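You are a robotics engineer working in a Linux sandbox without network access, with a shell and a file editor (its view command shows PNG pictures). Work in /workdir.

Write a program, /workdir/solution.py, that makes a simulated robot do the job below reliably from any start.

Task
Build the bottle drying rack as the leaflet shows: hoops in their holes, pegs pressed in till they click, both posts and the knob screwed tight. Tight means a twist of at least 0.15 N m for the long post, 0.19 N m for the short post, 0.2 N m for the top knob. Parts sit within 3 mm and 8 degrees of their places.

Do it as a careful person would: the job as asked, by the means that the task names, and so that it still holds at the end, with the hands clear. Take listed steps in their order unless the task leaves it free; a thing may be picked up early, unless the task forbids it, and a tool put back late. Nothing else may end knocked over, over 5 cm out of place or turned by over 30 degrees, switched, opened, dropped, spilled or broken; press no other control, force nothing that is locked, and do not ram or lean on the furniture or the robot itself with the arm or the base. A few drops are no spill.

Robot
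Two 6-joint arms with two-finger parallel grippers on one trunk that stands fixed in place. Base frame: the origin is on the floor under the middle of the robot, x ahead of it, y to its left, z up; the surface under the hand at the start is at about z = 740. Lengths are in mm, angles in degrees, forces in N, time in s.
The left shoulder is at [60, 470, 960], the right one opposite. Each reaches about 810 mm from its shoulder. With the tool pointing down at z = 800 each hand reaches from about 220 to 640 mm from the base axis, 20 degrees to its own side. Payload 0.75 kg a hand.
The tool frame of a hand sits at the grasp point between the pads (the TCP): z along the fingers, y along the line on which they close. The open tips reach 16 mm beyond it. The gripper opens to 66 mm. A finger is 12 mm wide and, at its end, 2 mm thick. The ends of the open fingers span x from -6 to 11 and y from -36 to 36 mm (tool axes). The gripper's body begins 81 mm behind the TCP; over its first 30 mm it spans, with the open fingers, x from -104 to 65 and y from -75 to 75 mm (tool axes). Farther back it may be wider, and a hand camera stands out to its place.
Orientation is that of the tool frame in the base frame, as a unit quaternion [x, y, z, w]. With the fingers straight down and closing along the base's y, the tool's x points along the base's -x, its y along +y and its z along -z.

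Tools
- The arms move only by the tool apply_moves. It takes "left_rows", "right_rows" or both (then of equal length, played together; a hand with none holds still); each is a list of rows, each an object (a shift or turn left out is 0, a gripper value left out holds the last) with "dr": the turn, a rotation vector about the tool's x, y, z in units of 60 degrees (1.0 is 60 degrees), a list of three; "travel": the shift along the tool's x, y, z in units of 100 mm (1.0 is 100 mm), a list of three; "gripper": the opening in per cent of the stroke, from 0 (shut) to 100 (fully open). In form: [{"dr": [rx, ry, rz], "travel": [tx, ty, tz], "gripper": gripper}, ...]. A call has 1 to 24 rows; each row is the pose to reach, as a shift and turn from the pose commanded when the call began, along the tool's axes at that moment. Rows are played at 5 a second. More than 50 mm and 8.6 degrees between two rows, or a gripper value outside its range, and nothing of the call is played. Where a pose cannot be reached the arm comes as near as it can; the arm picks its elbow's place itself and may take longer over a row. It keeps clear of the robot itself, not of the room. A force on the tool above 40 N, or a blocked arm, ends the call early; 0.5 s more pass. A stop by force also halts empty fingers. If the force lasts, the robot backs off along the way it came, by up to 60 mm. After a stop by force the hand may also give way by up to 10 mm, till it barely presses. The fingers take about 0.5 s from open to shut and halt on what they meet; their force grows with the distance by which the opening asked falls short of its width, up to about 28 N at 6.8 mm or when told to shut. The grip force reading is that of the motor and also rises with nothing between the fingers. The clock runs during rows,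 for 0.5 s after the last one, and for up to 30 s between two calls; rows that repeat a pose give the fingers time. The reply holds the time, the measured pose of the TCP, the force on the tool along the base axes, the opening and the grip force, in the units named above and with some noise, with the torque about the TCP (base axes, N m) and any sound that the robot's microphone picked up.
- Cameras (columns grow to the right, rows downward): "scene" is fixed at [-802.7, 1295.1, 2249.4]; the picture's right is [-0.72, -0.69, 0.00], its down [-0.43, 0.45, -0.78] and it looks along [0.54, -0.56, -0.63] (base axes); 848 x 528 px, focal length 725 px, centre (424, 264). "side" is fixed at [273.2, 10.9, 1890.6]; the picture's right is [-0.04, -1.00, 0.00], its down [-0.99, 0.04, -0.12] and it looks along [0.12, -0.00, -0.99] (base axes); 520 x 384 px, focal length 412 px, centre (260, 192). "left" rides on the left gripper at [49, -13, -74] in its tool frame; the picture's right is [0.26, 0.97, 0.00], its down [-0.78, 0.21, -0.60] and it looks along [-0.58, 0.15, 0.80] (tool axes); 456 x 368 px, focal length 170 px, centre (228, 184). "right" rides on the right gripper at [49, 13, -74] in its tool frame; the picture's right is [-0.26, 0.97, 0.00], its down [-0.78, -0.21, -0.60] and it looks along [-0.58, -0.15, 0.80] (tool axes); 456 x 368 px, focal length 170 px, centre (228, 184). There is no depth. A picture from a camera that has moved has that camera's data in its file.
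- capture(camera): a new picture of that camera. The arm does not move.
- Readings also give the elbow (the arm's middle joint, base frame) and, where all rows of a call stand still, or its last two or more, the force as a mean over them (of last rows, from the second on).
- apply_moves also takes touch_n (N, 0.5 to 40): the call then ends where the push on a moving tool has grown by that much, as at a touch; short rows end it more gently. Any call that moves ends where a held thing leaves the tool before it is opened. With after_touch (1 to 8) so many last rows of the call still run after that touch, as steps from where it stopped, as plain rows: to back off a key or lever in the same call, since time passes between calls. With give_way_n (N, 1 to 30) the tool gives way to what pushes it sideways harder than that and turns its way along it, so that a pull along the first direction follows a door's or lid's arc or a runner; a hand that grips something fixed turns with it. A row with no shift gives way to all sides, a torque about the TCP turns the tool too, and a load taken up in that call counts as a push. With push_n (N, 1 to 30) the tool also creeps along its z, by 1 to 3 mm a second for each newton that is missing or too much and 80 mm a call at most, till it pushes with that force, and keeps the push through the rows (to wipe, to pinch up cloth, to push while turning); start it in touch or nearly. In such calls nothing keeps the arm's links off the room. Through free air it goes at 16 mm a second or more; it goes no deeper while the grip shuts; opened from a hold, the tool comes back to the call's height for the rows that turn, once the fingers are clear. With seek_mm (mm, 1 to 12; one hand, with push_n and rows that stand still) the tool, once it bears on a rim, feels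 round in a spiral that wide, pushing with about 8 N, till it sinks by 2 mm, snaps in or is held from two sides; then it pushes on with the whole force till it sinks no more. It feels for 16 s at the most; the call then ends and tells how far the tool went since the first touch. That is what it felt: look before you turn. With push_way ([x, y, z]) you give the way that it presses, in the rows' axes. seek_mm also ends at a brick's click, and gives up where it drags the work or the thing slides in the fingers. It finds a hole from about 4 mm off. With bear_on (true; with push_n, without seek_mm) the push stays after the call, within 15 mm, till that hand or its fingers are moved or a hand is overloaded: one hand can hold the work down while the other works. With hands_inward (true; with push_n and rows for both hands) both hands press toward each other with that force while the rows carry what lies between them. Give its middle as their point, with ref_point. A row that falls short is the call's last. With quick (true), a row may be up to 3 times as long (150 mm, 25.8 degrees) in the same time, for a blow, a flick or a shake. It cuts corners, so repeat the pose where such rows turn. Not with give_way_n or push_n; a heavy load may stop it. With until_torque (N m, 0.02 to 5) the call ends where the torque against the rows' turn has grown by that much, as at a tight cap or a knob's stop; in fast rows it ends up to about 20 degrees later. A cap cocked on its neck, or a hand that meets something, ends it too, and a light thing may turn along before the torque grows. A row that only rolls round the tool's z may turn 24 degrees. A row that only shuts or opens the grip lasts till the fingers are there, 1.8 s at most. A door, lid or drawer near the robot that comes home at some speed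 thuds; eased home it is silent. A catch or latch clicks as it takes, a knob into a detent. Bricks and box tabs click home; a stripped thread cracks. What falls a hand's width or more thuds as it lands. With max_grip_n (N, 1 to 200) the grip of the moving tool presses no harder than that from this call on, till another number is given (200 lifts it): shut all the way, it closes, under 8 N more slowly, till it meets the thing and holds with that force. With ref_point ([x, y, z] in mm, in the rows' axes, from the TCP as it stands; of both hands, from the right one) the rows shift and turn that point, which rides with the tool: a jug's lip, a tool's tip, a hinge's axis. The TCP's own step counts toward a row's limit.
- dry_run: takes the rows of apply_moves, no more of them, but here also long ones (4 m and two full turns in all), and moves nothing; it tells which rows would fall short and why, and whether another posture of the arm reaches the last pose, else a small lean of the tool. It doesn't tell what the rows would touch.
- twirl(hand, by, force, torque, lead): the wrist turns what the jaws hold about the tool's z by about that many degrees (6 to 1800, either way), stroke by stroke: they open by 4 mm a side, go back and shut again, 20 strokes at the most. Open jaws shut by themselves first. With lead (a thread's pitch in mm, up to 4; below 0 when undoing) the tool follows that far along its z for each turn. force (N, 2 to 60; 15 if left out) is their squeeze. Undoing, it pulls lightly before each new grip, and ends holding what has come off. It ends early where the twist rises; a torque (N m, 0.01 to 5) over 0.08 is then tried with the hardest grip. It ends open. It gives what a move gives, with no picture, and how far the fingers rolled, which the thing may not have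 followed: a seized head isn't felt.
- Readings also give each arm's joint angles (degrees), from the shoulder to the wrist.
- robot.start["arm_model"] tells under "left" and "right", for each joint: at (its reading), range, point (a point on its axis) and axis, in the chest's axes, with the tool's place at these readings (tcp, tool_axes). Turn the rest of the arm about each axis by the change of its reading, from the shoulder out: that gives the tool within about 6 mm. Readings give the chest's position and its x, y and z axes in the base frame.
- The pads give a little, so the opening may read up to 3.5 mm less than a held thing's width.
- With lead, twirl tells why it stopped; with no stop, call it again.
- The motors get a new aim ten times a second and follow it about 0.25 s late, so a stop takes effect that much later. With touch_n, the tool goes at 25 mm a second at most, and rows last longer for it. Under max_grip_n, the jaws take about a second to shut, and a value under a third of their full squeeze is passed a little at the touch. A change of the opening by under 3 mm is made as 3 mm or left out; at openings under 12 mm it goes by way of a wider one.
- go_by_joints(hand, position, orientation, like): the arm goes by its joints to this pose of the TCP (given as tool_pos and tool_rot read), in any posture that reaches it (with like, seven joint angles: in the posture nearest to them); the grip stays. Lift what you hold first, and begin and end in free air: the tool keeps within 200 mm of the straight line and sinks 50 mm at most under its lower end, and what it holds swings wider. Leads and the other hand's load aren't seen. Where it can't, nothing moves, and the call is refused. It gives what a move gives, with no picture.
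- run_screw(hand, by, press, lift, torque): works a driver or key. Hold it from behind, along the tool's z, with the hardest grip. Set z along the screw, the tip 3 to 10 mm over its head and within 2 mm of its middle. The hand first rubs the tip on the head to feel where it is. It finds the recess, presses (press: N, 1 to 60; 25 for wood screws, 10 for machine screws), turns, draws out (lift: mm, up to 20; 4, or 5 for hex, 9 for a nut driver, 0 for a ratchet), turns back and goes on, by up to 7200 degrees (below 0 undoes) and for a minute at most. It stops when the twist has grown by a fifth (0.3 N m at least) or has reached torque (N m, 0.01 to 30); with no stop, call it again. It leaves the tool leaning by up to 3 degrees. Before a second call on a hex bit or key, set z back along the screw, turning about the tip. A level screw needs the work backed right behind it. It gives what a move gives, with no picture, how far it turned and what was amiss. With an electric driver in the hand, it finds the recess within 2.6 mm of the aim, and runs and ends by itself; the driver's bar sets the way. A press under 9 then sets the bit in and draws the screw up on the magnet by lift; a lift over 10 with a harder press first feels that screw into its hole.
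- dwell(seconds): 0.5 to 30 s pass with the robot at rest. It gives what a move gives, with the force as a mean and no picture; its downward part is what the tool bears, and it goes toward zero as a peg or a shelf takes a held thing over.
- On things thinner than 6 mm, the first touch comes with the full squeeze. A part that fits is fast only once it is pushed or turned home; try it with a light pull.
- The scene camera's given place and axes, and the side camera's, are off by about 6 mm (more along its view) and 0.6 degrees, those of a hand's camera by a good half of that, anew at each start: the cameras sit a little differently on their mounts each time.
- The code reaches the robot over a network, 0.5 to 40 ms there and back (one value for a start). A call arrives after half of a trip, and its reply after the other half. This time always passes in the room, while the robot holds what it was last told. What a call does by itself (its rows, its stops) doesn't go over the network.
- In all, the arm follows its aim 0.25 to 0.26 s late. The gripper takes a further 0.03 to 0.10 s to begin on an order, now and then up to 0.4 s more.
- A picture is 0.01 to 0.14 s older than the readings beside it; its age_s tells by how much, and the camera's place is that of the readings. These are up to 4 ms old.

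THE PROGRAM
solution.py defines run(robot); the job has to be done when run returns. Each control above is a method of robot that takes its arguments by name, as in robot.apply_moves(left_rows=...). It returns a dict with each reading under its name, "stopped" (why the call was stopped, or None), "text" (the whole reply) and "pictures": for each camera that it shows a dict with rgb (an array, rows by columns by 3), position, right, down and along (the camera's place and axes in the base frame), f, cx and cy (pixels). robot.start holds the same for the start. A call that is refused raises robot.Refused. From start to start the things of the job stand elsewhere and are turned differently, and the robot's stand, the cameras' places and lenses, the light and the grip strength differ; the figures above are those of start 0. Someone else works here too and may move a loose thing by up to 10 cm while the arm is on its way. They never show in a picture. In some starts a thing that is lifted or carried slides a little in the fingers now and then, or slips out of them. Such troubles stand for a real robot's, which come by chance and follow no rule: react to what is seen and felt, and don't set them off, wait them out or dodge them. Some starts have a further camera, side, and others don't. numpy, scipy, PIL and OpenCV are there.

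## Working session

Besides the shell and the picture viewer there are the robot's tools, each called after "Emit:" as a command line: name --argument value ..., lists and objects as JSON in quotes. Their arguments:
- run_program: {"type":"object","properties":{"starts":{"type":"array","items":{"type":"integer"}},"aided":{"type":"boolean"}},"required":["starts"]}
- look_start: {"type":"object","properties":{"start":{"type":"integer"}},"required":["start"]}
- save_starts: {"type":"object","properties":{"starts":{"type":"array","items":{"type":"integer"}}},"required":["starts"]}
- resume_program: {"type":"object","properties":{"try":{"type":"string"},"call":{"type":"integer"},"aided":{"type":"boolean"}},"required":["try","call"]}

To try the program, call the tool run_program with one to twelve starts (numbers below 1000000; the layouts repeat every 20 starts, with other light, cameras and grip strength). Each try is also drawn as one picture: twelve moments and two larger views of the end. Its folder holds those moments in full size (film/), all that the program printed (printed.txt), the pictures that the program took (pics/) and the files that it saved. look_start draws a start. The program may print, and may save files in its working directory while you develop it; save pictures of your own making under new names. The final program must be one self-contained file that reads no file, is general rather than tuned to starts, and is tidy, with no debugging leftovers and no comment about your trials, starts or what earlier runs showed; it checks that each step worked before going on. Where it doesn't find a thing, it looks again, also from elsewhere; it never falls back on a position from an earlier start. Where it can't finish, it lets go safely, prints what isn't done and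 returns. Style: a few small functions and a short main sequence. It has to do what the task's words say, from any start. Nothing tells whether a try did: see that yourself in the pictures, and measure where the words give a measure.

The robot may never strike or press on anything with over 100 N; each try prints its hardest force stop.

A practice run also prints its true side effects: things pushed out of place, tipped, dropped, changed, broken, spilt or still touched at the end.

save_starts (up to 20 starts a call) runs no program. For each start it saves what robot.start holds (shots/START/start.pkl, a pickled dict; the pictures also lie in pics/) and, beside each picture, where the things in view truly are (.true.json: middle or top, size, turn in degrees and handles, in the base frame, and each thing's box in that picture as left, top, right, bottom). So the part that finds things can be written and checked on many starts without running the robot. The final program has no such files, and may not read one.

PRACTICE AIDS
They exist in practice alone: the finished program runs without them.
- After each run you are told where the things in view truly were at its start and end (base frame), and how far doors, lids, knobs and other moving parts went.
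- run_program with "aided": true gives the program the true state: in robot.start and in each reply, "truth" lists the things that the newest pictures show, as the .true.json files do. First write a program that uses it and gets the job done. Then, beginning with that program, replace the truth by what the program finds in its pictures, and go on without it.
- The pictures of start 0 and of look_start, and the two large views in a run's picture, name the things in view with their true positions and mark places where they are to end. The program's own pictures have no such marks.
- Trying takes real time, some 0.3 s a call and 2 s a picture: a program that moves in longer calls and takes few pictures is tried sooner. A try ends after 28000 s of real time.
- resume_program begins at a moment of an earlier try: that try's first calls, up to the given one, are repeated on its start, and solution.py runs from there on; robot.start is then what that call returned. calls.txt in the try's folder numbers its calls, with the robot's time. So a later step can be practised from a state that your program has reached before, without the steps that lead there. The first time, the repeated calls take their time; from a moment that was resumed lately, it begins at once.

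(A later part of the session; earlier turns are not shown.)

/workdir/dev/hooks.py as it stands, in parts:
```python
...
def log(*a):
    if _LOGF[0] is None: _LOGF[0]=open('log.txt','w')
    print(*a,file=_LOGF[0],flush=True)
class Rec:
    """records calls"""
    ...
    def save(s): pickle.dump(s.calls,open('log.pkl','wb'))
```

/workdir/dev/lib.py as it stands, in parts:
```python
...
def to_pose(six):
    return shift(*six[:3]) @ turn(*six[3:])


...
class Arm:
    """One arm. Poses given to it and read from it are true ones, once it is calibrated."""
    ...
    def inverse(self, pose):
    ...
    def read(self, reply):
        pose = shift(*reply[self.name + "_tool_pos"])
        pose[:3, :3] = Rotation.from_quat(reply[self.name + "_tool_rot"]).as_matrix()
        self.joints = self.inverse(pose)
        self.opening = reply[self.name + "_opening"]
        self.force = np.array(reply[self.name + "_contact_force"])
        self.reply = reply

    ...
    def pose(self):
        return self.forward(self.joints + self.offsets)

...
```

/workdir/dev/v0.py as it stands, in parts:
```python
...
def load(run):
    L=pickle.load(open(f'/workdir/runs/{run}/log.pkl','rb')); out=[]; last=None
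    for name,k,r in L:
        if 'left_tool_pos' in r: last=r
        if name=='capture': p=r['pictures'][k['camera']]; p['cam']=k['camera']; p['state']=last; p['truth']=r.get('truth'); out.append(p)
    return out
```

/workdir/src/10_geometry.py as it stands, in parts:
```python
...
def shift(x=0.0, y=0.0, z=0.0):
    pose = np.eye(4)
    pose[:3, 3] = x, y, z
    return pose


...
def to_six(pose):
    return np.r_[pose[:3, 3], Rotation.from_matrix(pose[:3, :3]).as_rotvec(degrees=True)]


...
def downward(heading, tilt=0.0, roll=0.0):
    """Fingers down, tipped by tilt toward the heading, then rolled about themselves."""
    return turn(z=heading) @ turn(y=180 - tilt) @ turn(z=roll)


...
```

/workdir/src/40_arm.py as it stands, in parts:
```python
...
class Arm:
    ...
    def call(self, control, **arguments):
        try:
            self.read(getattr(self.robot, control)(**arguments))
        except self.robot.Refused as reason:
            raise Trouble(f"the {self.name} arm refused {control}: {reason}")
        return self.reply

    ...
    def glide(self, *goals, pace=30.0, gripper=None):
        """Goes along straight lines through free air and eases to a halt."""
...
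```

```bash
cd /workdir && cat src/30_vision.py src/40_arm.py dev/t_survey.py dev/hooks.py dev/build.py
```

```text
# ------------------------------------------------------------------ vision

HUES = {"teal": (150, 198, .2, .45), "green": (70, 140, .2, .5), "orange": (8, 38, .3, .6),
        "yellow": (38, 62, .35, .65), "blue": (205, 240, .42, .62), "wood": (14, 52, .15, .3)}
FLAT = ("white", "slate")
PLAIN = ("grey", "steel")
CAMERA_PLAY = (.5, .5, .5, .15, .15, .15)
ON_TABLE = (15, 15, .3, .1, .1, 8)


class Picture:
    """A hand camera's picture, with the camera's pose and a mask of the hand's own fingers."""

    def __init__(self, data, pose, hand):
        self.rgb = np.asarray(data["rgb"], np.float32)
        self.f, self.centre = data["f"], np.array([data["cx"], data["cy"]]) - 0.5
        self.pose, self.tints = pose, {}
        self.hsv = cv2.cvtColor(self.rgb / 255, cv2.COLOR_RGB2HSV)
        self.blind = np.zeros(self.rgb.shape[:2], np.uint8)
        for piece in hand:
            pixels = self.pixels(piece[piece[:, 2] > 5])
            cv2.fillConvexPoly(self.blind, cv2.convexHull(pixels.astype(np.int32)), 1)
        self.blind[-40:] = 1
        self.blind = cv2.dilate(self.blind, np.ones((3, 3))) > 0

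    def pixels(self, points):
        """The pixels of points given in the camera's axes."""
        return points[..., :2] / np.maximum(points[..., 2:], 1) * self.f + self.centre

    def project(self, points):
        return self.pixels(carry(inv(self.pose), points))

    def tint(self, colour):
        """How well each pixel goes with a colour, from 0 to 1."""
        if colour not in self.tints:
            self.tints[colour] = self.match(colour).astype(np.float32)
        return self.tints[colour]

    def match(self, colour):
        hue, strength, light = np.moveaxis(self.hsv, 2, 0)
        if colour in HUES:
            low, high, pale, rich = HUES[colour]
            return (ramp(hue, low - 6, low + 6) * ramp(hue, high + 6, high - 6)
                    * ramp(strength, pale, rich) * ramp(light, .06, .14))
        if colour == "white":
            return ramp(strength, .4, .2) * ramp(light, .25, .4)
        if colour == "black":
            return ramp(light, .45, .2)
        return ramp(self.rgb[..., 2] - self.rgb[..., 0], -25, 0) * ramp(strength, .6, .4)


def sample(image, places):
    places = places.astype(np.float32)
    return cv2.remap(image, places[..., 0], places[..., 1], cv2.INTER_LINEAR,
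                     borderMode=cv2.BORDER_REPLICATE)


def paint(picture, scene):
    """Draws the scene's pieces from far to near. Returns the drawing and the pieces' hulls."""
    view = inv(picture.pose)
    pieces = [(carry(view @ thing.pose, points), colour, thing)
              for thing in scene for points, colour in thing.shape]
    pieces.sort(key=lambda piece: (piece[1] not in FLAT, -norm(piece[0].mean(0))))
    drawing, hulls = np.full(picture.blind.shape, -1, np.int32), []
    for points, colour, thing in pieces:
        points = points[points[:, 2] > 8]
        if len(points) > 2:
            pixels = picture.pixels(points)
            order = cv2.convexHull(pixels.astype(np.float32), returnPoints=False)[:, 0]
            cv2.fillConvexPoly(drawing, np.round(pixels[order] * 16).astype(np.int32),
                               len(hulls), shift=4)
            hulls.append((points[order], pixels[order], colour, thing))
    drawing[picture.blind] = len(hulls)
    return drawing, hulls


def trace(points, pixels, size):
    """Evenly spaced points on a hull's outline that lie in the picture, with their normals."""
    sides = np.roll(pixels, -1, 0) - pixels
    lengths = norm(sides, axis=1) + 1e-9
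    ends = np.cumsum(lengths)
    along = np.arange(1, ends[-1], 2.5 if ends[-1] < 500 else 5)
    side = np.searchsorted(ends, along)
    share = (1 - (ends[side] - along) / lengths[side])[:, None]
    places = pixels[side] + share * sides[side]
    start, end = points[side], np.roll(points, -1, 0)[side]
    share = share * start[:, 2:] / (share * start[:, 2:] + (1 - share) * end[:, 2:])
    normals = sides[side, ::-1] * [1, -1] / lengths[side, None]
    inside = ((places > 4) & (places < np.array(size[::-1]) - 5)).all(1)
    return (start + share * (end - start))[inside], places[inside], normals[inside]


def outline(picture, scene, wanted):
    """Where the wanted things' edges should show: {(thing, colour): (points, pixels, normals)}."""
    drawing, hulls = paint(picture, scene)
    colours = np.array([hull[2] for hull in hulls] + ["hand", "room"])
    found = {}
    for index, (points, pixels, colour, thing) in enumerate(hulls):
        if thing in wanted:
            points, places, normals = trace(points, pixels, drawing.shape)
            inner, outer, beyond = (drawing[tuple(np.round(places + d * normals).astype(int).T[::-1])]
                                    for d in (-1, 1.5, 3))
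            shows = ((inner == index) & (outer < index) & (beyond < len(hulls))
                     & (colours[outer] != colour) & (colours[beyond] != colour))
            if shows.any():
                found.setdefault((thing, colour), []).append(
                    np.c_[carry(picture.pose, points), places, normals][shows])
    return {key: np.split(np.concatenate(rows), [3, 5], axis=1) for key, rows in found.items()}


def find_edges(picture, colour, places, normals, reach):
    """How far along each normal the colour ends, and whether it clearly does."""
    steps = np.arange(-reach - 2, reach + 2.1, 0.5)
    lines = places[:, None] + steps[None, :, None] * normals[:, None]
    profile = sample(picture.rgb, lines)
    contrast = norm(profile[:, 2:-6] - profile[:, 6:-2], axis=2)
    if colour in PLAIN:
        score = np.minimum(contrast / 40, 1) + contrast / 600
    else:
        tint = sample(picture.tint(colour), lines)
        score = (tint[:, 1:-7] - tint[:, 7:-1]) * (.5 + .5 * ramp(contrast, 0, 40)) + contrast / 1000
    rows = np.arange(len(places))
    best = np.argmax(score * (1 - 0.3 * (steps[4:-4] / reach) ** 2), axis=1)
    near = profile[rows[:, None], best[:, None] + np.arange(9)]
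    slopes = np.einsum("nkc,nc->nk", near[:, :-1] - near[:, 1:], near[:, 1] - near[:, 7])
    slopes = np.maximum(slopes, 0) ** 2
    fine = slopes @ (np.arange(8) / 2 - 1.75) / (slopes.sum(1) + 1e-9)
    return steps[4:-4][best] + fine, score[rows, best] > 0.3


def edge_slopes(picture, points, normals, frame):
    """How the points move along their normals, in pixels, per mm and degree of the frame."""
    seen = carry(inv(picture.pose), points)
    depth = seen[:, 2:]
    slope = np.c_[normals, -(normals * seen[:, :2]).sum(1, keepdims=True) / depth] * picture.f / depth
    slope = slope @ picture.pose[:3, :3].T @ frame[:3, :3]
    return np.c_[slope, np.radians(np.cross(carry(inv(frame), points), slope))]


def fit(pictures, scene, loose, fixed=(), reaches=(8, 5, 3, 2, 2), play=CAMERA_PLAY):
    """Moves the loose things and the cameras till the outlines lie on the pictures' edges.

    loose maps a thing to (frame, doubt): how far it may shift and turn in that frame.
    Returns for each loose or fixed thing the share of its outline that matches, and its length.
    """
    movers = {**loose, **{picture: (picture.pose, play) for picture in pictures}}
    column = {mover: slice(6 * i, 6 * i + 6) for i, mover in enumerate(movers)}
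    starts = {mover: inv(frame) @ mover.pose for mover, (frame, _) in movers.items()}
    prior = np.concatenate([doubt for _, doubt in movers.values()]) ** -2.0
    moves = np.zeros(len(prior))
    for reach in reaches:
        rows, misses, tally = [np.zeros((0, len(moves)))], [[]], {t: [] for t in (*loose, *fixed)}
        for picture in pictures:
            for (thing, colour), (points, places, normals) in outline(picture, scene, tally).items():
                miss, clear = find_edges(picture, colour, places, normals, reach)
                tally[thing] += list(clear & (abs(miss) < 1))
                slopes = np.zeros((len(miss), len(moves)))
                for mover, sign in ((picture, -1), (thing, 1)):
                    if mover in movers:
                        slopes[:, column[mover]] = sign * edge_slopes(picture, points, normals, movers[mover][0])
                rows.append(slopes[clear])
                misses.append(miss[clear])
        moves += robust_step(np.concatenate(rows), np.concatenate(misses), prior, moves, reach)
        for mover, (frame, _) in movers.items():
            mover.pose = frame @ to_pose(moves[column[mover]]) @ starts[mover]
    return {thing: (np.mean(hits) if hits else 0.0, len(hits)) for thing, hits in tally.items()}


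def robust_step(slopes, misses, prior, moves, reach):
    step = np.zeros(len(moves))
    for scale in np.array([.6, .4, .25, .2]) * reach:
        weights = 1 / (1 + ((misses - slopes @ step) / scale) ** 2) ** 2 / max(.7, reach / 4) ** 2
        step = np.linalg.solve(slopes.T @ (slopes * weights[:, None]) + np.diag(prior),
                               slopes.T @ (weights * misses) - prior * moves)
    return step


def about(thing, doubt):
    """A thing's doubt, taken about its origin along the room's axes."""
    return {thing: (shift(*thing.pose[:3, 3]), doubt)}


# ------------------------------------------------------------------ arms

UPPER_ARM, FOREARM, HAND = 305.9, 300.0, 199.7
JOINT_RANGE = np.array([(-170, 170), (-88, 78), (24, 160), (-150, 150), (12, 122), (-170, 170)])
JOINT_FRICTION = np.array([0.36, 0.72, 0.45, 0.06, 0.16, 0.32])
MOUNTS = {"left": (48.5, -13, -73.5, -31.15, -24.0, 72.42),
          "right": (48.5, 13, -73.5, -25.68, -33.35, 100.82)}
STROKE = 66.0


class Arm:
    """One arm. Poses given to it and read from it are true ones, once it is calibrated."""

    def __init__(self, robot, name):
        self.robot, self.name = robot, name
        self.side = 1 if name == "left" else -1
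        self.shoulder = np.add(robot.start["chest position"], robot.start["arm_model"][name]["point"][1])
        self.offsets = np.zeros(6)
        self.mount = to_pose(MOUNTS[name])
        self.lead = np.zeros(6)
        self.read(robot.start)

    def forward(self, joints):
        waist, shoulder, elbow, twist, pitch, roll = joints
        return (shift(*self.shoulder) @ turn(z=waist) @ turn(y=shoulder) @ shift(z=UPPER_ARM)
                @ turn(y=elbow) @ shift(z=FOREARM) @ turn(z=twist) @ turn(y=pitch)
                @ shift(z=HAND) @ turn(z=roll))

    def inverse(self, pose):
        wrist = pose[:3, 3] - HAND * pose[:3, 2] - self.shoulder
        bend = (wrist @ wrist - UPPER_ARM ** 2 - FOREARM ** 2) / (2 * UPPER_ARM * FOREARM)
        elbow = np.arccos(np.clip(bend, -1, 1))
        shoulder = (np.arctan2(norm(wrist[:2]), wrist[2])
                    - np.arctan2(FOREARM * np.sin(elbow), UPPER_ARM + FOREARM * np.cos(elbow)))
        arm = [bearing(wrist), np.degrees(shoulder), np.degrees(elbow)]
        hand = (turn(z=arm[0]) @ turn(y=arm[1] + arm[2]))[:3, :3].T @ pose[:3, :3]
        return np.r_[arm, bearing(hand[:, 2]), lean(hand), bearing(hand[2] * [-1, 1, 0])]

    def reaches(self, pose, margin=0.0):
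        joints = self.inverse(pose) - self.offsets
        return bool(((joints > JOINT_RANGE[:, 0] + margin) & (joints < JOINT_RANGE[:, 1] - margin)).all())

    def heading(self, point):
        return bearing(np.subtract(point[:2], self.shoulder[:2]))

    def read(self, reply):
        pose = shift(*reply[self.name + "_tool_pos"])
        pose[:3, :3] = Rotation.from_quat(reply[self.name + "_tool_rot"]).as_matrix()
        self.joints = self.inverse(pose)
        self.opening = reply[self.name + "_opening"]
        self.force = np.array(reply[self.name + "_contact_force"])
        self.reply = reply

    @property
    def pose(self):
        return self.forward(self.joints + self.offsets)

    def call(self, control, **arguments):
        try:
            self.read(getattr(self.robot, control)(**arguments))
        except self.robot.Refused as reason:
            raise Trouble(f"the {self.name} arm refused {control}: {reason}")
        return self.reply

    @staticmethod
    def sag(joints):
        """How far the command has to lead each joint to bear the arm's weight."""
        upper, fore = np.sin(np.radians([joints[1], joints[1] + joints[2]]))
        return np.array([0, -0.85 * upper - 0.58 * fore, -0.65 * fore, 0, 0, 0])

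    def play(self, poses, gripper=None, **options):
        """Goes through the poses in one call, leading each joint by its sag and friction."""
        start, joints, lead = self.joints, self.joints, self.lead
        origin, rows = inv(self.forward(start + self.sag(start) + lead)), []
        for pose in poses:
            target = self.inverse(pose) - self.offsets
            moving = abs(target - joints) > 0.04
            lead = np.where(moving, np.sign(target - joints) * JOINT_FRICTION, lead)
            joints = np.where(moving, target, joints)
            step = to_six(origin @ self.forward(joints + self.sag(joints) + lead))
            rows.append({"travel": list(step[:3] / 100), "dr": list(step[3:] / 60)})
        if gripper is not None:
            rows[0]["gripper"] = 100 * gripper / STROKE
        reply = self.call("apply_moves", **{self.name + "_rows": rows}, **options)
        self.lead = np.clip(lead + joints - self.joints, -JOINT_FRICTION, JOINT_FRICTION)
        return reply

    def steps(self, start, goal, pace):
        change = to_six(inv(start) @ goal)
        count = int(max(norm(change[:3]) / pace, norm(change[3:]) / 6.5)) + 1
        return [between(start, goal, (i + 1) / count) for i in range(count)]

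    def follow(self, poses, gripper=None, **options):
        """Goes through any number of poses; returns why it was stopped, if it was."""
        for first in range(0, len(poses), 24):
            stopped = self.play(poses[first:first + 24], gripper, **options)["stopped"]
            if stopped:
                return stopped
        return None

    def glide(self, *goals, pace=30.0, gripper=None):
        """Goes along straight lines through free air and eases to a halt."""
        poses = [self.pose]
        for goal in goals:
            poses += self.steps(poses[-1], goal, pace)
        poses[-1:] = [between(poses[-2], poses[-1], share) for share in (.65, .93, 1)]
        stopped = self.follow(poses[1:], gripper)
        if stopped:
            raise Trouble(f"the {self.name} arm was stopped on its way: {stopped}")

    def settle(self, goal, point=(0, 0, 0), within=0.5):
        """Corrects till a point of the tool frame lies where the goal puts it."""
        for _ in range(5):
            if norm(carry(self.pose, point) - carry(goal, point)) < within:
                break
            self.play([goal, goal])

    def grip(self, opening, **options):
        row = {"gripper": 100 * opening / STROKE}
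        return self.call("apply_moves", **{self.name + "_rows": [row, row]}, **options)

    def look(self):
        data = self.robot.capture(camera=self.name)["pictures"][self.name]
        return self.picture(data, self.joints, self.opening)

    def picture(self, data, joints, opening):
        hand = [carry(inv(self.mount), piece) for piece in finger_pieces(opening)]
        picture = Picture(data, self.forward(joints + self.offsets) @ self.mount, hand)
        picture.taken = data, joints, opening
        return picture


def view_pose(arm,target,dist,roll):
    for tilt in range(0,50,5):
        p=shift(*target)@downward(arm.heading(target),tilt,roll)@shift(-25,0,-dist)
        if arm.reaches(p,8): return p
def run(robot):
    robot=Rec(robot); A={n:Arm(robot,n) for n in ('left','right')}; rng=np.random.default_rng(0)
    for n in ('right','left'):
        a=A[n]; s=a.side
        L=[((430,-30),310,0),((430,-80),240,60),((450,0),230,-50),((560,-100),300,0),((330,-120),280,-20),((480,-260),310,-60),((400,-330),240,10),((480,-450),310,-90),((430,-590),300,-100),((600,-400),300,0),((340,-480),280,0)] if s<0 else \
          [((430,30),310,0),((430,80),240,-60),((450,0),230,50),((560,100),300,0),((430,220),310,60),((400,330),280,0),((450,400),310,90)]
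        for (x,y),d,r in L:
            p=view_pose(a,(x,y,TABLE),d,r); a.glide(p); a.look()
        if s>0:
          for i in range(5):
            g=view_pose(a,(rng.uniform(350,480),rng.uniform(100,400),TABLE),rng.uniform(200,240),rng.uniform(-40,40))
            a.glide(g); e=[]
            for k in range(5):
                e.append(round(norm(a.pose[:3,3]-g[:3,3]),1)); a.play([g,g])
            g2=shift(z=-20)@g; a.glide(g2,pace=5); log(e,'down',a.pose[:3,3]-g2[:3,3])
        a.glide(shift(330,s*430,1030)@downward(0))
    robot.save()
import pickle, time, traceback, sys
np.set_printoptions(precision=1,suppress=True,linewidth=200)
_LOGF=[None]
def log(*a):
    if _LOGF[0] is None: _LOGF[0]=open('log.txt','w')
    print(*a,file=_LOGF[0],flush=True)
class Rec:
    """records calls"""
    def __init__(s,robot): s._r=robot; s.start=robot.start; s.Refused=robot.Refused; s.calls=[('start',{},robot.start)]; s.truth=robot.start.get('truth')
    def __getattr__(s,n):
        def f(**k):
            r=getattr(s._r,n)(**k); s.calls.append((n,k,r))
            if r.get('truth'): s.truth=r['truth']
            return r
        return f
    def save(s): pickle.dump(s.calls,open('log.pkl','wb'))
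"""build.py [test.py]: joins src/ into solution.py; with a test file, adds the dev hooks and that file."""
import sys,glob
code=''.join(open(f).read() for f in sorted(glob.glob('/workdir/src/*.py')))
open('/workdir/dev/lib.py','w').write(code)
if len(sys.argv)>1:
    code+='\n'+open('/workdir/dev/hooks.py').read()+'\n'+open(sys.argv[1]).read()
open('/workdir/solution.py','w').write(code)
```

Emit:
run_program --starts '[1]' --aided true

```text
start 1: the program ran to its end; ended at 107 s after 73 calls; force stops 0; side effects: none; picture: runs/005_start1/film.png
truly, at the start (base frame, mm): rack base middle [565.0, 74.0, 755.0], turned -99.0 degrees; lid hoop middle [409.0, 486.0, 783.0], turned -85.0 degrees; lid hoop middle [415.0, 416.0, 783.0], turned -85.0 degrees; lid hoop middle [421.0, 347.0, 783.0], turned -85.0 degrees; yellow crown middle [467.0, -219.0, 761.0], turned 97.0 degrees; blue crown middle [455.0, -335.0, 761.0], turned -90.0 degrees; long green peg middle [574.0, 500.0, 817.0], turned -85.0 degrees; long green peg middle [579.0, 430.0, 817.0], turned -85.0 degrees; long green peg middle [585.0, 361.0, 817.0], turned -85.0 degrees; short orange peg middle [504.0, 494.0, 789.0], turned -85.0 degrees; short orange peg middle [510.0, 424.0, 789.0], turned -85.0 degrees; short orange peg middle [516.0, 355.0, 789.0], turned -85.0 degrees; long post middle [575.0, -195.0, 804.0], turned -90.0 degrees; short post middle [461.0, -446.0, 753.0], turned 126.0 degrees; top knob middle [536.0, -416.0, 756.0], turned -44.0 degrees; peg insert middle [485.0, 422.0, 749.0], turned -85.0 degrees
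truly, at the end (base frame, mm): rack base middle [565.0, 74.0, 755.0], turned -99.0 degrees; lid hoop middle [409.0, 486.0, 783.0], turned -85.0 degrees; lid hoop middle [415.0, 416.0, 783.0], turned -85.0 degrees; lid hoop middle [421.0, 347.0, 783.0], turned -85.0 degrees; yellow crown middle [467.0, -219.0, 761.0], turned 97.0 degrees; blue crown middle [455.0, -335.0, 761.0], turned -90.0 degrees; long green peg middle [574.0, 500.0, 817.0], turned -85.0 degrees; long green peg middle [579.0, 430.0, 817.0], turned -85.0 degrees; long green peg middle [585.0, 361.0, 817.0], turned -85.0 degrees; short orange peg middle [504.0, 494.0, 789.0], turned -85.0 degrees; short orange peg middle [510.0, 424.0, 789.0], turned -85.0 degrees; short orange peg middle [516.0, 355.0, 789.0], turned -85.0 degrees; long post middle [575.0, -195.0, 804.0], turned -90.0 degrees; short post middle [461.0, -446.0, 753.0], turned 126.0 degrees; top knob middle [536.0, -416.0, 756.0], turned -44.0 degrees; peg insert middle [485.0, 422.0, 749.0], turned -85.0 degrees
```

```bash
cd /workdir && cat runs/005_start1/log.txt; ls runs/005_start1 runs/005_start1/pics | head -60; du -sh runs/005_start1; cat dev/mont.py; df -h /workdir | tail -1
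```

```text
[np.float64(2.0), np.float64(1.9), np.float64(2.4), np.float64(0.7), np.float64(1.2)] down [1.2 0.6 1.1]
[np.float64(2.5), np.float64(1.8), np.float64(1.5), np.float64(1.6), np.float64(1.5)] down [-0.4 -0.7 -1.1]
[np.float64(1.5), np.float64(2.6), np.float64(2.0), np.float64(2.2), np.float64(0.7)] down [-0.5 -0.3 -0.8]
[np.float64(1.4), np.float64(0.9), np.float64(1.3), np.float64(0.9), np.float64(1.4)] down [ 1.5 -1.   1.5]
[np.float64(2.3), np.float64(4.6), np.float64(2.4), np.float64(2.8), np.float64(0.6)] down [-0.   0.2  0.2]
runs/005_start1:
calls.txt
film
film.png
log.pkl
log.txt
pics
printed.txt
solution.py

runs/005_start1/pics:
000_left.json
000_left.png
000_right.json
000_right.png
000_scene.json
000_scene.png
000_side.json
000_side.png
002_right.json
002_right.png
005_right.json
005_right.png
007_right.json
007_right.png
010_right.json
010_right.png
012_right.json
012_right.png
014_right.json
014_right.png
017_right.json
017_right.png
019_right.json
019_right.png
022_right.json
022_right.png
024_right.json
024_right.png
027_right.json
027_right.png
030_left.json
030_left.png
033_left.json
033_left.png
035_left.json
035_left.png
038_left.json
038_left.png
040_left.json
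040_left.png
043_left.json
043_left.png
045_left.json
045_left.png
23M	runs/005_start1
import sys
from PIL import Image, ImageDraw
def mont(files,out,cols=4,scale=1.0,crop=None):
    ims=[Image.open(f).convert('RGB') for f in files]
    if crop: ims=[i.crop(crop) for i in ims]
    w,h=int(ims[0].width*scale),int(ims[0].height*scale)
    M=Image.new('RGB',(w*min(cols,len(ims)),h*((len(ims)+cols-1)//cols)))
    for i,(im,f) in enumerate(zip(ims,files)):
        im=im.resize((w,h),Image.LANCZOS); ImageDraw.Draw(im).text((3,3),f.split('/')[-1],fill=(255,255,0))
        M.paste(im,((i%cols)*w,(i//cols)*h))
    M.save(out)
if __name__=='__main__':
    mont(sys.argv[3:],'/workdir/view/a.png',int(sys.argv[1]),float(sys.argv[2]))
/dev/vda        252G  1.6G   80G   2% /
```

View /workdir/runs/005_start1/film.png

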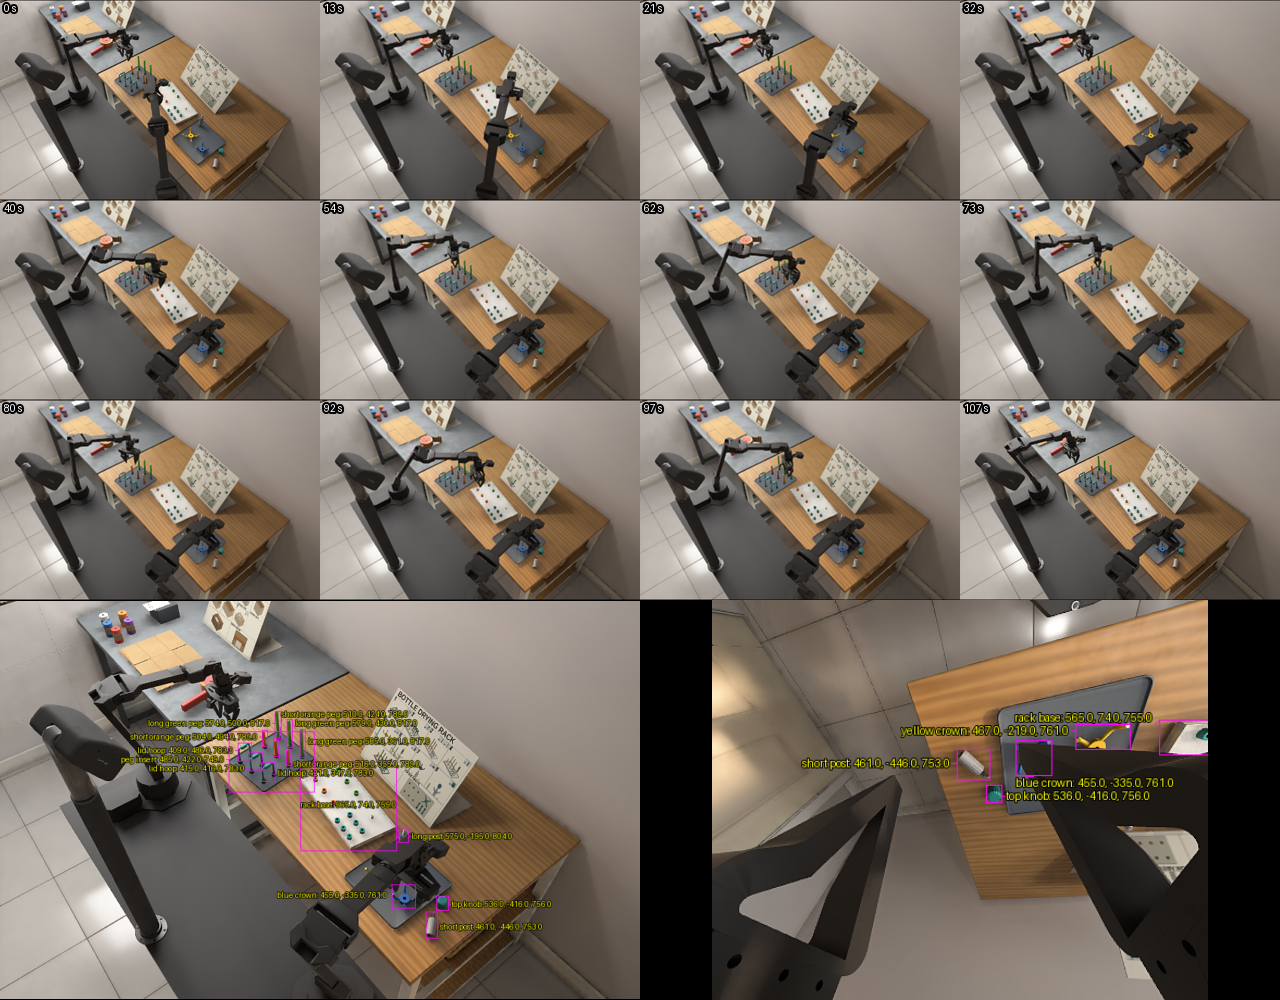

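```bash
cd /workdir && cat > dev/s1.py <<'EOF'
import sys,pickle; sys.path.insert(0,'/workdir/dev')
from lib import *
np.set_printoptions(precision=2,suppress=True,linewidth=200)
C=pickle.load(open(sys.argv[1],'rb'))
class R: start=C[0][2]
a=Arm(R,'left'); cmd=a.pose.copy(); 
prev=a.joints.copy(); pc=prev.copy()
for n,k,r in C[1:]:
    if n=='apply_moves' and 'left_rows' in k:
        row=k['left_rows'][-1]
        cmd=cmd@to_pose(np.r_[np.array(row['travel'])*100,np.array(row['dr'])*60])
        a.read(r); c=a.inverse(cmd)
        print(len(k['left_rows']),'dc',c-pc,'dq',a.joints-prev,'c-q',c-a.joints, r['stopped'] or '')
        prev=a.joints.copy(); pc=c
EOF
python3 dev/s1.py runs/005_start1/log.pkl; tail -c 1200 runs/005_start1/calls.txt
```

```text
14 dc [-39.44  21.16 -32.19  -0.91  -5.31  11.  ] dq [-39.44  20.99 -31.44  -0.14  -5.11  10.43] c-q [-0.    0.17 -0.75 -0.77 -0.2   0.56] 
12 dc [  6.43  10.54  -6.32  -0.04   5.3  -58.25] dq [  6.09  11.05  -7.52  -0.27   5.86 -57.33] c-q [ 0.34 -0.34  0.45 -0.54 -0.76 -0.35] 
20 dc [ -9.05   1.     2.1    0.8  -13.64 105.82] dq [ -8.69   1.04   2.47   1.35 -13.76 104.72] c-q [-0.02 -0.38  0.08 -1.08 -0.64  0.74] 
12 dc [ 16.69 -11.2    5.54  -0.78  -0.11 -48.01] dq [ 16.22 -10.14   5.56  -1.19  -0.22 -47.04] c-q [ 0.46 -1.44  0.06 -0.67 -0.52 -0.23] 
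12 dc [-0.88 -3.47 -0.32  0.27 24.3  57.63] dq [-0.4  -3.74 -0.76  0.07 24.25 56.99] c-q [-0.02 -1.17  0.5  -0.47 -0.47  0.4 ] 
14 dc [ 14.95 -13.48  25.49   0.27 -11.93 -57.94] dq [ 14.64 -13.87  25.48   0.13 -12.24 -57.32] c-q [ 0.29 -0.79  0.52 -0.32 -0.16 -0.21] 
15 dc [ 8.57  1.92 -7.11  0.18  6.36 86.97] dq [ 8.58  0.92 -6.21 -0.14  6.37 86.25] c-q [ 0.27  0.22 -0.38 -0.01 -0.17  0.51] 
18 dc [ -22.92   21.05  -11.2    -0.15  -10.54 -123.69] dq [ -22.4    21.2   -11.47    0.11  -10.35 -122.77] c-q [-0.25  0.06 -0.12 -0.26 -0.36 -0.41] 
2 dc [-0.    0.15  0.89  0.07  0.31 -0.31] dq [-0.33  0.1   0.26  0.38 -0.09 -0.85] c-q [ 0.07  0.12  0.51 -0.57  0.04  0.13] 
2 dc [ 0.72  0.04 -0.88 -0.28  0.35  0.63] dq [ 0.51  0.22 -0.2  -0.39  0.68  0.47] c-q [ 0.28 -0.07 -0.18 -0.46 -0.29  0.3 ] 
2 dc [-0.71 -1.43 -0.04  0.11 -0.3   0.07] dq [-0.18 -0.09 -0.2  -0.07 -0.19  0.06] c-q [-0.25 -1.4  -0.02 -0.28 -0.4   0.31] 
2 dc [-0.   -0.08  0.89  0.16 -0.13  0.  ] dq [-0.17 -0.08  0.19  0.37 -0.41 -0.  ] c-q [-0.08 -1.4   0.68 -0.49 -0.11  0.32] 
2 dc [ 0.71 -0.    0.01 -0.19  0.32 -0.  ] dq [ 0.13 -0.09  0.12  0.07  0.46 -0.  ] c-q [ 0.51 -1.31  0.57 -0.76 -0.25  0.32] 
7 dc [-0.04  2.3   2.42 -0.29 -3.65  0.02] dq [ 0.25  0.95  2.14 -0.47 -3.43 -0.  ] c-q [ 0.21  0.05  0.84 -0.58 -0.48  0.34] 
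9 dc [ 21.3  -14.99  13.59   0.66   0.7   54.08] dq [ 21.33 -14.01  13.92   0.08   0.35  54.26] c-q [ 0.18 -0.93  0.52  0.01 -0.12  0.16] 
2 dc [-0.72  1.44 -0.86  0.1  -0.34 -0.63] dq [-0.01  0.14 -0.05 -0.01 -0.32 -0.  ] c-q [-0.53  0.37 -0.29  0.11 -0.14 -0.47] 
2 dc [-0.28  0.1  -0.23  0.11  0.32 -0.06] dq [-0.35  0.26 -0.21  0.01  0.18 -0.24] c-q [-0.47  0.21 -0.31  0.22  0.   -0.29] 
2 dc [ 0.71 -1.44 -0.01  0.13  0.07  0.63] dq [-0.02 -0.32 -0.06  0.34 -0.09  0.04] c-q [ 0.27 -0.91 -0.27  0.01  0.17  0.3 ] 
2 dc [ 0.09  1.43  0.03 -0.23  0.13  0.14] dq [ 0.12  0.4  -0.08 -0.1   0.48  0.  ] c-q [ 0.23  0.12 -0.16 -0.12 -0.19  0.44] 
2 dc [ 0.   -1.43  0.85 -0.13 -0.32  0.14] dq [ 0.04 -0.08  0.03 -0.36 -0.29  0.63] c-q [ 0.19 -1.23  0.66  0.11 -0.22 -0.05] 
6 dc [-0.7   2.25  2.61  0.22 -3.55 -0.64] dq [-0.18  0.77  2.86  0.23 -3.87 -0.23] c-q [-0.33  0.24  0.4   0.1   0.1  -0.47] 
11 dc [  3.76  -9.99   6.64   0.09   2.4  -55.06] dq [  3.32  -8.84   6.65   0.16   2.25 -55.01] c-q [ 0.11 -0.9   0.4   0.03  0.25 -0.53] 
2 dc [-0.69  1.44 -0.88 -0.17 -0.02  0.01] dq [-0.51  0.29 -0.02  0.01 -0.02 -0.4 ] c-q [-0.07  0.24 -0.47 -0.15  0.25 -0.12] 
2 dc [ 0.72 -1.44 -0.15 -0.14  0.06  0.62] dq [ 0.11 -0.08 -0.35 -0.11  0.38  0.02] c-q [ 0.54 -1.11 -0.27 -0.19 -0.07  0.48] 
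2 dc [ 0.29  0.    0.9  -0.05 -0.33  0.36] dq [ 0.51 -0.22  0.09 -0.28 -0.36  0.44] c-q [ 0.31 -0.89  0.55  0.05 -0.04  0.39] 
2 dc [-0.72  1.4   0.16  0.21 -0.02 -0.64] dq [-0.16  0.18  0.21  0.28 -0.14 -0.23] c-q [-0.24  0.33  0.5  -0.02  0.08 -0.01] 
2 dc [-0.06  0.   -0.9  -0.12  0.32  0.64] dq [-0.07  0.25 -0.1  -0.24  0.37  0.72] c-q [-0.23  0.08 -0.3   0.1   0.03 -0.09] 
6 dc [ 0.    1.06  3.46  0.19 -3.94 -0.63] dq [-0.15  0.87  2.67  0.41 -3.86 -0.63] c-q [-0.07  0.27  0.49 -0.12 -0.05 -0.08] 
12 dc [-29.08  26.05 -45.61  -0.92  13.42  13.29] dq [-28.86  26.66 -45.18  -0.54  13.59  12.99] c-q [-0.3  -0.35  0.06 -0.5  -0.22  0.22] 
2 dc [-0.05  0.12 -0.37  0.21  0.08 -0.64] dq [-0.12  0.16 -0.4   0.19 -0.05 -0.02] c-q [-0.23 -0.39  0.09 -0.48 -0.09 -0.41] 
2 dc [ 0.72 -0.    0.02  0.01  0.12 -0.21] dq [ 0.19  0.03 -0.25 -0.02  0.48 -0.4 ] c-q [ 0.31 -0.42  0.36 -0.45 -0.44 -0.23] 
2 dc [-0.71 -1.42  0.83 -0.01 -0.31  0.64] dq [-0.21 -0.16  0.39  0.09 -0.59  0.26] c-q [-0.19 -1.67  0.79 -0.55 -0.17  0.16] 
2 dc [ 0.71  1.42 -0.83 -0.07  0.28 -0.64] dq [ 0.19  0.02 -0.11  0.    0.09 -0.29] c-q [ 0.33 -0.28  0.07 -0.62  0.02 -0.2 ] 
2 dc [-0.72  0.08 -0.01 -0.07  0.15  0.64] dq [-0.32  0.16 -0.37  0.09  0.95  0.01] c-q [-0.06 -0.36  0.43 -0.78 -0.78  0.43] 
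7 dc [ 0.68  0.2   4.35 -0.11 -4.47  0.23] dq [ 0.23  0.1   3.61 -0.06 -4.7   0.14] c-q [ 0.39 -0.25  1.16 -0.82 -0.55  0.52] 
7 dc [ 13.71 -11.76  17.62   0.41  -1.4   18.99] dq [ 13.6  -11.22  18.75  -0.16  -2.24  18.83] c-q [ 0.51 -0.79  0.04 -0.25  0.3   0.68] 
2 dc [ 0.1   1.42 -0.85  0.2   0.5   0.11] dq [0.08 0.13 0.09 0.36 0.61 0.01] c-q [ 0.54  0.5  -0.9  -0.41  0.19  0.78] 
2 dc [-0.    0.32 -0.9  -0.18 -0.32  0.11] dq [ 0.24  0.85 -1.48 -0.35  0.17  0.31] c-q [ 0.29 -0.03 -0.32 -0.24 -0.3   0.58] 
2 dc [-0.67 -1.44  0.91  0.16 -0.25 -0.63] dq [-0.3  -0.25  0.09  0.16 -0.4   0.01] c-q [-0.08 -1.22  0.49 -0.24 -0.15 -0.06] 
2 dc [ 0.72 -0.26  0.48  0.02  0.32 -0.21] dq [ 0.06 -0.23  0.39  0.16  0.13 -0.42] c-q [ 0.58 -1.26  0.58 -0.39  0.05  0.15] 
2 dc [ 0.   -0.05  0.1  -0.14  0.    0.64] dq [ 0.2  -0.35  0.44 -0.22 -0.16  0.13] c-q [ 0.38 -0.96  0.24 -0.31  0.21  0.66] 
7 dc [-0.68  2.25  2.54  0.07 -3.54  0.06] dq [-0.04  1.16  2.12 -0.18 -3.09  0.59] c-q [-0.25  0.13  0.66 -0.05 -0.24  0.14] 
11 dc [ 19.19 -42.77  34.42   0.66   7.72  -2.57] dq [ 18.58 -42.58  34.98   0.65   7.26  -2.51] c-q [ 0.35 -0.06  0.1  -0.05  0.23  0.09] 
es
18 26.5 s capture
19 29.9 s apply_moves
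20 29.9 s capture
21 32.4 s apply_moves
22 32.4 s capture
23 34.0 s apply_moves
24 37.3 s apply_moves
25 37.3 s capture
26 40.2 s apply_moves
27 40.2 s capture
28 44.8 s apply_moves
29 44.8 s capture
30 47.7 s apply_moves
31 47.7 s capture
32 50.6 s apply_moves
33 50.6 s capture
34 54.0 s apply_moves
35 54.0 s capture
36 57.5 s apply_moves
37 57.5 s capture
38 61.6 s apply_moves
39 62.6 s apply_moves
40 63.5 s apply_moves
41 64.4 s apply_moves
42 65.3 s apply_moves
43 66.2 s apply_moves
44 68.2 s apply_moves
45 70.5 s apply_moves
46 71.5 s apply_moves
47 72.4 s apply_moves
48 73.3 s apply_moves
49 74.3 s apply_moves
50 75.2 s apply_moves
51 76.9 s apply_moves
52 79.6 s apply_moves
53 80.5 s apply_moves
54 81.5 s apply_moves
55 82.4 s apply_moves
56 83.3 s apply_moves
57 84.2 s apply_moves
58 86.1 s apply_moves
59 89.0 s apply_moves
60 90.0 s apply_moves
61 90.9 s apply_moves
62 91.8 s apply_moves
63 92.7 s apply_moves
64 93.6 s apply_moves
65 95.6 s apply_moves
66 97.5 s apply_moves
67 98.4 s apply_moves
68 99.3 s apply_moves
69 100.2 s apply_moves
70 101.2 s apply_moves
71 102.1 s apply_moves
72 104.0 s apply_moves
73 106.7 s apply_moves
```

```bash
cd /workdir && cat > dev/s2.py <<'EOF'
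import sys,pickle; sys.path.insert(0,'/workdir/dev')
from lib import *
np.set_printoptions(precision=2,suppress=True,linewidth=200)
C=pickle.load(open(sys.argv[1],'rb'))
class R: start=C[0][2]
a=Arm(R,'left'); b=Arm(R,'right')
for i in list(range(28,50)):
    n,k,r=C[i]
    if n=='apply_moves':
        a.read(r); b.read(r); print(i,r['left_tool_pos'],r['left_tool_rot'],r['left_joint angles'],a.joints,'| R',r['right_tool_pos'],r['right_joint angles'])
print(C[40][2]['text']); print(C[40][1])
EOF
python3 dev/s2.py runs/005_start1/log.pkl; cat dev/head0.py
```

```text
28 [408.5, 19.1, 966.2] [0.76, 0.636, 0.002, 0.133] [52.6, 34.1, 0.0, 59.0, -0.9, 71.6, -47.5] [-52.63  45.42  47.63   0.95  71.69  47.35] | R [328.9, -429.3, 1031.7] [8.7, -16.2, 0.0, 112.6, -0.1, 83.5, 9.1]
30 [498.2, 146.0, 1030.2] [0.31, 0.935, -0.056, 0.165] [36.4, 24.1, 0.0, 64.3, 0.3, 71.6, -0.5] [-36.41  35.28  53.19  -0.25  71.46   0.31] | R [328.8, -429.2, 1031.8] [8.7, -16.2, 0.0, 112.6, -0.1, 83.6, 9.1]
32 [427.5, 194.4, 1052.6] [0.732, 0.681, -0.001, 0.003] [36.8, 20.3, 0.0, 63.7, 0.1, 95.7, -57.3] [-36.81  31.54  52.43  -0.17  95.71  57.3 ] | R [328.7, -429.2, 1031.8] [8.7, -16.3, 0.0, 112.6, -0.1, 83.6, 9.1]
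34 [425.5, 321.1, 1022.7] [0.192, 0.981, -0.002, 0.008] [22.1, 6.4, 0.0, 89.1, 0.1, 83.5, -0.2] [-22.17  17.67  77.91  -0.05  83.47  -0.01] | R [328.6, -429.1, 1031.8] [8.7, -16.3, 0.0, 112.6, -0.1, 83.6, 9.1]
36 [445.8, 376.3, 1048.8] [0.765, 0.644, -0.002, 0.0] [13.6, 7.3, 0.0, 83.0, 0.1, 89.8, -86.2] [-13.59  18.59  71.7   -0.18  89.84  86.23] | R [328.5, -429.0, 1031.8] [8.7, -16.3, 0.0, 112.6, -0.1, 83.6, 9.1]
38 [458.7, 180.4, 943.2] [-0.005, 1.0, -0.003, 0.003] [35.9, 28.5, 0.0, 71.5, 0.1, 79.5, 36.4] [-35.98  39.8   60.23  -0.08  79.49 -36.54] | R [328.4, -428.9, 1031.9] [8.8, -16.3, 0.0, 112.6, -0.1, 83.6, 9.1]
39 [457.1, 179.7, 941.0] [-0.009, 1.0, 0.001, 0.003] [36.3, 28.7, 0.0, 71.7, -0.3, 79.5, 37.3] [-36.31  39.9   60.49   0.3   79.41 -37.39] | R [328.4, -428.9, 1031.9] [8.8, -16.3, 0.0, 112.6, -0.1, 83.6, 9.1]
40 [457.6, 183.1, 940.1] [-0.01, 1.0, 0.002, -0.004] [35.8, 28.8, 0.0, 71.6, 0.1, 80.1, 36.8] [-35.8   40.12  60.29  -0.09  80.09 -36.93] | R [328.4, -428.9, 1031.9] [8.8, -16.3, 0.0, 112.6, -0.1, 83.6, 9.1]
41 [457.8, 180.7, 941.9] [-0.008, 1.0, -0.001, -0.001] [36.0, 28.8, 0.0, 71.2, 0.1, 80.0, 36.8] [-35.98  40.03  60.1   -0.16  79.9  -36.87] | R [328.3, -428.9, 1031.9] [8.8, -16.3, 0.0, 112.6, -0.1, 83.6, 9.1]
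42 [458.2, 180.2, 941.6] [-0.006, 1.0, 0.0, 0.003] [36.1, 28.7, 0.0, 71.5, -0.2, 79.5, 36.8] [-36.15  39.95  60.29   0.21  79.49 -36.87] | R [328.3, -428.9, 1031.9] [8.8, -16.3, 0.0, 112.6, -0.1, 83.6, 9.1]
43 [457.3, 182.5, 941.8] [-0.007, 1.0, 0.003, 0.0] [36.0, 28.6, 0.0, 71.5, -0.2, 80.1, 36.8] [-36.02  39.86  60.4    0.28  79.94 -36.87] | R [328.3, -428.9, 1031.9] [8.8, -16.3, 0.0, 112.6, -0.1, 83.6, 9.1]
44 [459.0, 181.9, 922.7] [-0.01, 1.0, -0.002, 0.0] [35.8, 29.6, 0.0, 73.7, 0.2, 76.6, 36.8] [-35.78  40.8   62.55  -0.19  76.52 -36.88] | R [328.3, -428.8, 1031.9] [8.8, -16.3, 0.0, 112.6, -0.1, 83.6, 9.1]
45 [475.8, 362.7, 964.7] [0.274, 0.962, -0.001, -0.001] [14.4, 15.6, 0.0, 87.6, 0.1, 77.0, -17.5] [-14.44  26.79  76.46  -0.11  76.87  17.38] | R [328.3, -428.8, 1031.9] [8.8, -16.3, 0.0, 112.6, -0.1, 83.6, 9.0]
46 [477.1, 362.3, 963.9] [0.274, 0.962, -0.001, 0.001] [14.4, 15.7, 0.0, 87.5, 0.1, 76.7, -17.5] [-14.45  26.93  76.41  -0.12  76.55  17.37] | R [328.0, -428.8, 1032.0] [8.8, -16.3, 0.0, 112.6, -0.1, 83.6, 9.0]
47 [476.8, 359.7, 963.0] [0.275, 0.962, -0.001, -0.001] [14.8, 16.0, 0.0, 87.4, 0.1, 76.9, -17.2] [-14.8   27.19  76.21  -0.12  76.72  17.14] | R [328.0, -428.8, 1032.1] [8.8, -16.3, 0.0, 112.6, -0.1, 83.6, 9.0]
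48 [477.6, 360.5, 965.7] [0.276, 0.961, 0.002, 0.003] [14.8, 15.7, 0.0, 87.3, -0.2, 76.7, -17.2] [-14.82  26.87  76.15   0.23  76.63  17.17] | R [328.0, -428.8, 1032.1] [8.8, -16.3, 0.0, 112.6, -0.1, 83.6, 9.0]
49 [476.5, 361.4, 963.1] [0.275, 0.962, 0.001, -0.004] [14.7, 16.0, 0.0, 87.3, -0.2, 77.2, -17.3] [-14.7   27.27  76.07   0.13  77.12  17.18] | R [328.0, -428.7, 1032.1] [8.8, -16.3, 0.0, 112.6, -0.1, 83.6, 9.0]
t: 63.5
left_tool_pos: [457.6, 183.1, 940.1]
left_tool_rot: [-0.01, 1.0, 0.002, -0.004]
left_contact_force: [-3.4, 2.7, 0.0]
left_torque: [0.04, 0.0, 0.03]
left_opening: 66.1
left_gripper_force: 0.0
left_joint angles: [35.8, 28.8, 0.0, 71.6, 0.1, 80.1, 36.8]
left_elbow: [219.9, 355.2, 1193.9]
right_tool_pos: [328.4, -428.9, 1031.9]
right_tool_rot: [0.003, 1.0, -0.001, 0.002]
right_contact_force: [0.6, 0.9, 0.5]
right_torque: [0.02, 0.0, 0.01]
right_opening: 66.1
right_gripper_force: 0.0
right_joint angles: [8.8, -16.3, 0.0, 112.6, -0.1, 83.6, 9.1]
right_elbow: [33.0, -474.1, 1265.0]
left joints allow a turn about the tool's z of: [210.0, -130.0]
chest position: [-0.0, 0.2, 960.1]
chest axes: [[1.0, 0.0, 0.0], [0.0, 1.0, 0.0], [0.0, 0.0, 1.0]]
{'left_rows': [{'travel': [np.float64(-0.05226223507704901), np.float64(0.025230040071114956), np.float64(-0.04232760841901381)], 'dr': [np.float64(0.008703171223416637), np.float64(-0.003708621185775881), np.float64(-0.002166737481458102)]}, {'travel': [np.float64(-0.05226223507704901), np.float64(0.025230040071114956), np.float64(-0.04232760841901381)], 'dr': [np.float64(0.008703171223416637), np.float64(-0.003708621185775881), np.float64(-0.002166737481458102)]}]}
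import numpy as np, pickle, time, os
from scipy.spatial.transform import Rotation as Rot
def T(p=(0,0,0),R=None):
    M=np.eye(4); M[:3,3]=p
    if R is not None: M[:3,:3]=R
    return M
def rv(w): return Rot.from_rotvec(w,degrees=True).as_matrix()
inv=np.linalg.inv
def down(yaw,tilt=0,roll=0): return rv([0,0,yaw])@rv([0,180-tilt,0])@rv([0,0,roll])
LOG=[]
class Rb:
    def __init__(s,robot): s.robot=robot; s.r=robot.start; s.cmd={h:s.pose(h) for h in ('left','right')}; LOG.append(('start',{},robot.start))
    def call(s,name,**k):
        r=getattr(s.robot,name)(**k); r['cmd']={h:c.copy() for h,c in s.cmd.items()}; LOG.append((name,k,r))
        if 'left_tool_pos' in r: s.r=r
        if r.get('stopped'): print('STOP',name,r['stopped'])
        return r
    def pose(s,h): return T(s.r[h+'_tool_pos'],Rot.from_quat(s.r[h+'_tool_rot']).as_matrix())
    def jump(s,h,M):
        s.cmd[h]=M; return s.call('go_by_joints',hand=h,position=list(M[:3,3]),orientation=list(Rot.from_matrix(M[:3,:3]).as_quat()))
    def goto(s,h,M,grip=None,hold=1,step=30,**k):
        D=inv(s.cmd[h])@M; d=D[:3,3]; w=Rot.from_matrix(D[:3,:3]).as_rotvec(degrees=True)
        n=min(int(max(np.linalg.norm(d)/step,np.linalg.norm(w)/8)+1),24-hold)
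        rows=[{'dr':list(w*(i+1)/n/60),'travel':list(d*(i+1)/n/100)} for i in range(n)]
        if grip is not None:
            for r in rows: r['gripper']=grip
        s.cmd[h]=M
        return s.call('apply_moves',**{h+'_rows':rows+rows[-1:]*hold},**k)
    def show(s,h,tag=''):
        r=s.r; print(tag,r['t'],r[h+'_tool_pos'],'F',r[h+'_contact_force'],'T',r[h+'_torque'],'open',r[h+'_opening'],r[h+'_gripper_force'])
    def save(s): pickle.dump(LOG,open('log.pkl','wb'))
```

```bash
cd /workdir && cat > dev/t_servo.py <<'EOF'
np.set_printoptions(precision=2)
def run(robot):
    robot=Rec(robot); a=Arm(robot,'left')
    a.glide(shift(430,300,960)@downward(0))
    def go(tag,rows,**k):
        p=a.pose; q=a.joints.copy(); t=a.reply['t']
        a.call('apply_moves',left_rows=rows,**k); log(tag,'dp',to_six(inv(p)@a.pose),'dq',a.joints-q,round(a.reply['t']-t,1))
    for i in range(5): go('zero',[{'travel':[0,0,0]}]*2)
    for i in range(3):
        p=a.pose; a.call('dwell',seconds=2); log('dwell',to_six(inv(p)@a.pose))
    for i in range(14): go('y+.5',[{'travel':[0,.005,0]}]*2)
    for i in range(4): go('zero',[{'travel':[0,0,0]}]*2)
    for i in range(10): go('y-1',[{'travel':[0,-.01,0]}]*2)
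    for i in range(8): go('y-1 ramp',[{'travel':[0,-.01*(k+1)/8,0]} for k in range(8)])
    for i in range(8): go('z+2 ramp',[{'travel':[0,0,.02*(k+1)/8]} for k in range(8)])
    for i in range(6): go('dither',[{'travel':list(.06*(1-k/15)*np.array([np.cos(k*2),np.sin(k*2),np.cos(k*2.7)]))} for k in range(16)])
    for i in range(4): go('zero1',[{'travel':[0,0,0]}])
    for i in range(4): go('zero12',[{'travel':[0,0,0]}]*12)
    for i in range(4): go('grip',[{'gripper':50+10*i}]*2)
    robot.save()
EOF
python3 dev/build.py dev/t_servo.py
```

```text
(no output)
```

Emit:
run_program --starts '[1]'

```text
start 1: the program ran to its end; ended at 115 s after 71 calls; force stops 0; side effects: none; picture: runs/006_start1/film.png
truly, at the start (base frame, mm): rack base middle [565.0, 74.0, 755.0], turned -99.0 degrees; lid hoop middle [409.0, 486.0, 783.0], turned -85.0 degrees; lid hoop middle [415.0, 416.0, 783.0], turned -85.0 degrees; lid hoop middle [421.0, 347.0, 783.0], turned -85.0 degrees; yellow crown middle [467.0, -219.0, 761.0], turned 97.0 degrees; blue crown middle [455.0, -335.0, 761.0], turned -90.0 degrees; long green peg middle [574.0, 500.0, 817.0], turned -85.0 degrees; long green peg middle [579.0, 430.0, 817.0], turned -85.0 degrees; long green peg middle [585.0, 361.0, 817.0], turned -85.0 degrees; short orange peg middle [504.0, 494.0, 789.0], turned -85.0 degrees; short orange peg middle [510.0, 424.0, 789.0], turned -85.0 degrees; short orange peg middle [516.0, 355.0, 789.0], turned -85.0 degrees; long post middle [575.0, -195.0, 804.0], turned -90.0 degrees; short post middle [461.0, -446.0, 753.0], turned 126.0 degrees; top knob middle [536.0, -416.0, 756.0], turned -44.0 degrees; peg insert middle [485.0, 422.0, 749.0],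 turned -85.0 degrees
truly, at the end (base frame, mm): rack base middle [565.0, 74.0, 755.0], turned -99.0 degrees; lid hoop middle [409.0, 486.0, 783.0], turned -85.0 degrees; lid hoop middle [415.0, 416.0, 783.0], turned -85.0 degrees; lid hoop middle [421.0, 347.0, 783.0], turned -85.0 degrees; yellow crown middle [467.0, -219.0, 761.0], turned 97.0 degrees; blue crown middle [455.0, -335.0, 761.0], turned -90.0 degrees; long green peg middle [574.0, 500.0, 817.0], turned -85.0 degrees; long green peg middle [579.0, 430.0, 817.0], turned -85.0 degrees; long green peg middle [585.0, 361.0, 817.0], turned -85.0 degrees; short orange peg middle [504.0, 494.0, 789.0], turned -85.0 degrees; short orange peg middle [510.0, 424.0, 789.0], turned -85.0 degrees; short orange peg middle [516.0, 355.0, 789.0], turned -85.0 degrees; long post middle [575.0, -195.0, 804.0], turned -90.0 degrees; short post middle [461.0, -446.0, 753.0], turned 126.0 degrees; top knob middle [536.0, -416.0, 756.0], turned -44.0 degrees; peg insert middle [485.0, 422.0, 749.0], turned -85.0 degrees
```

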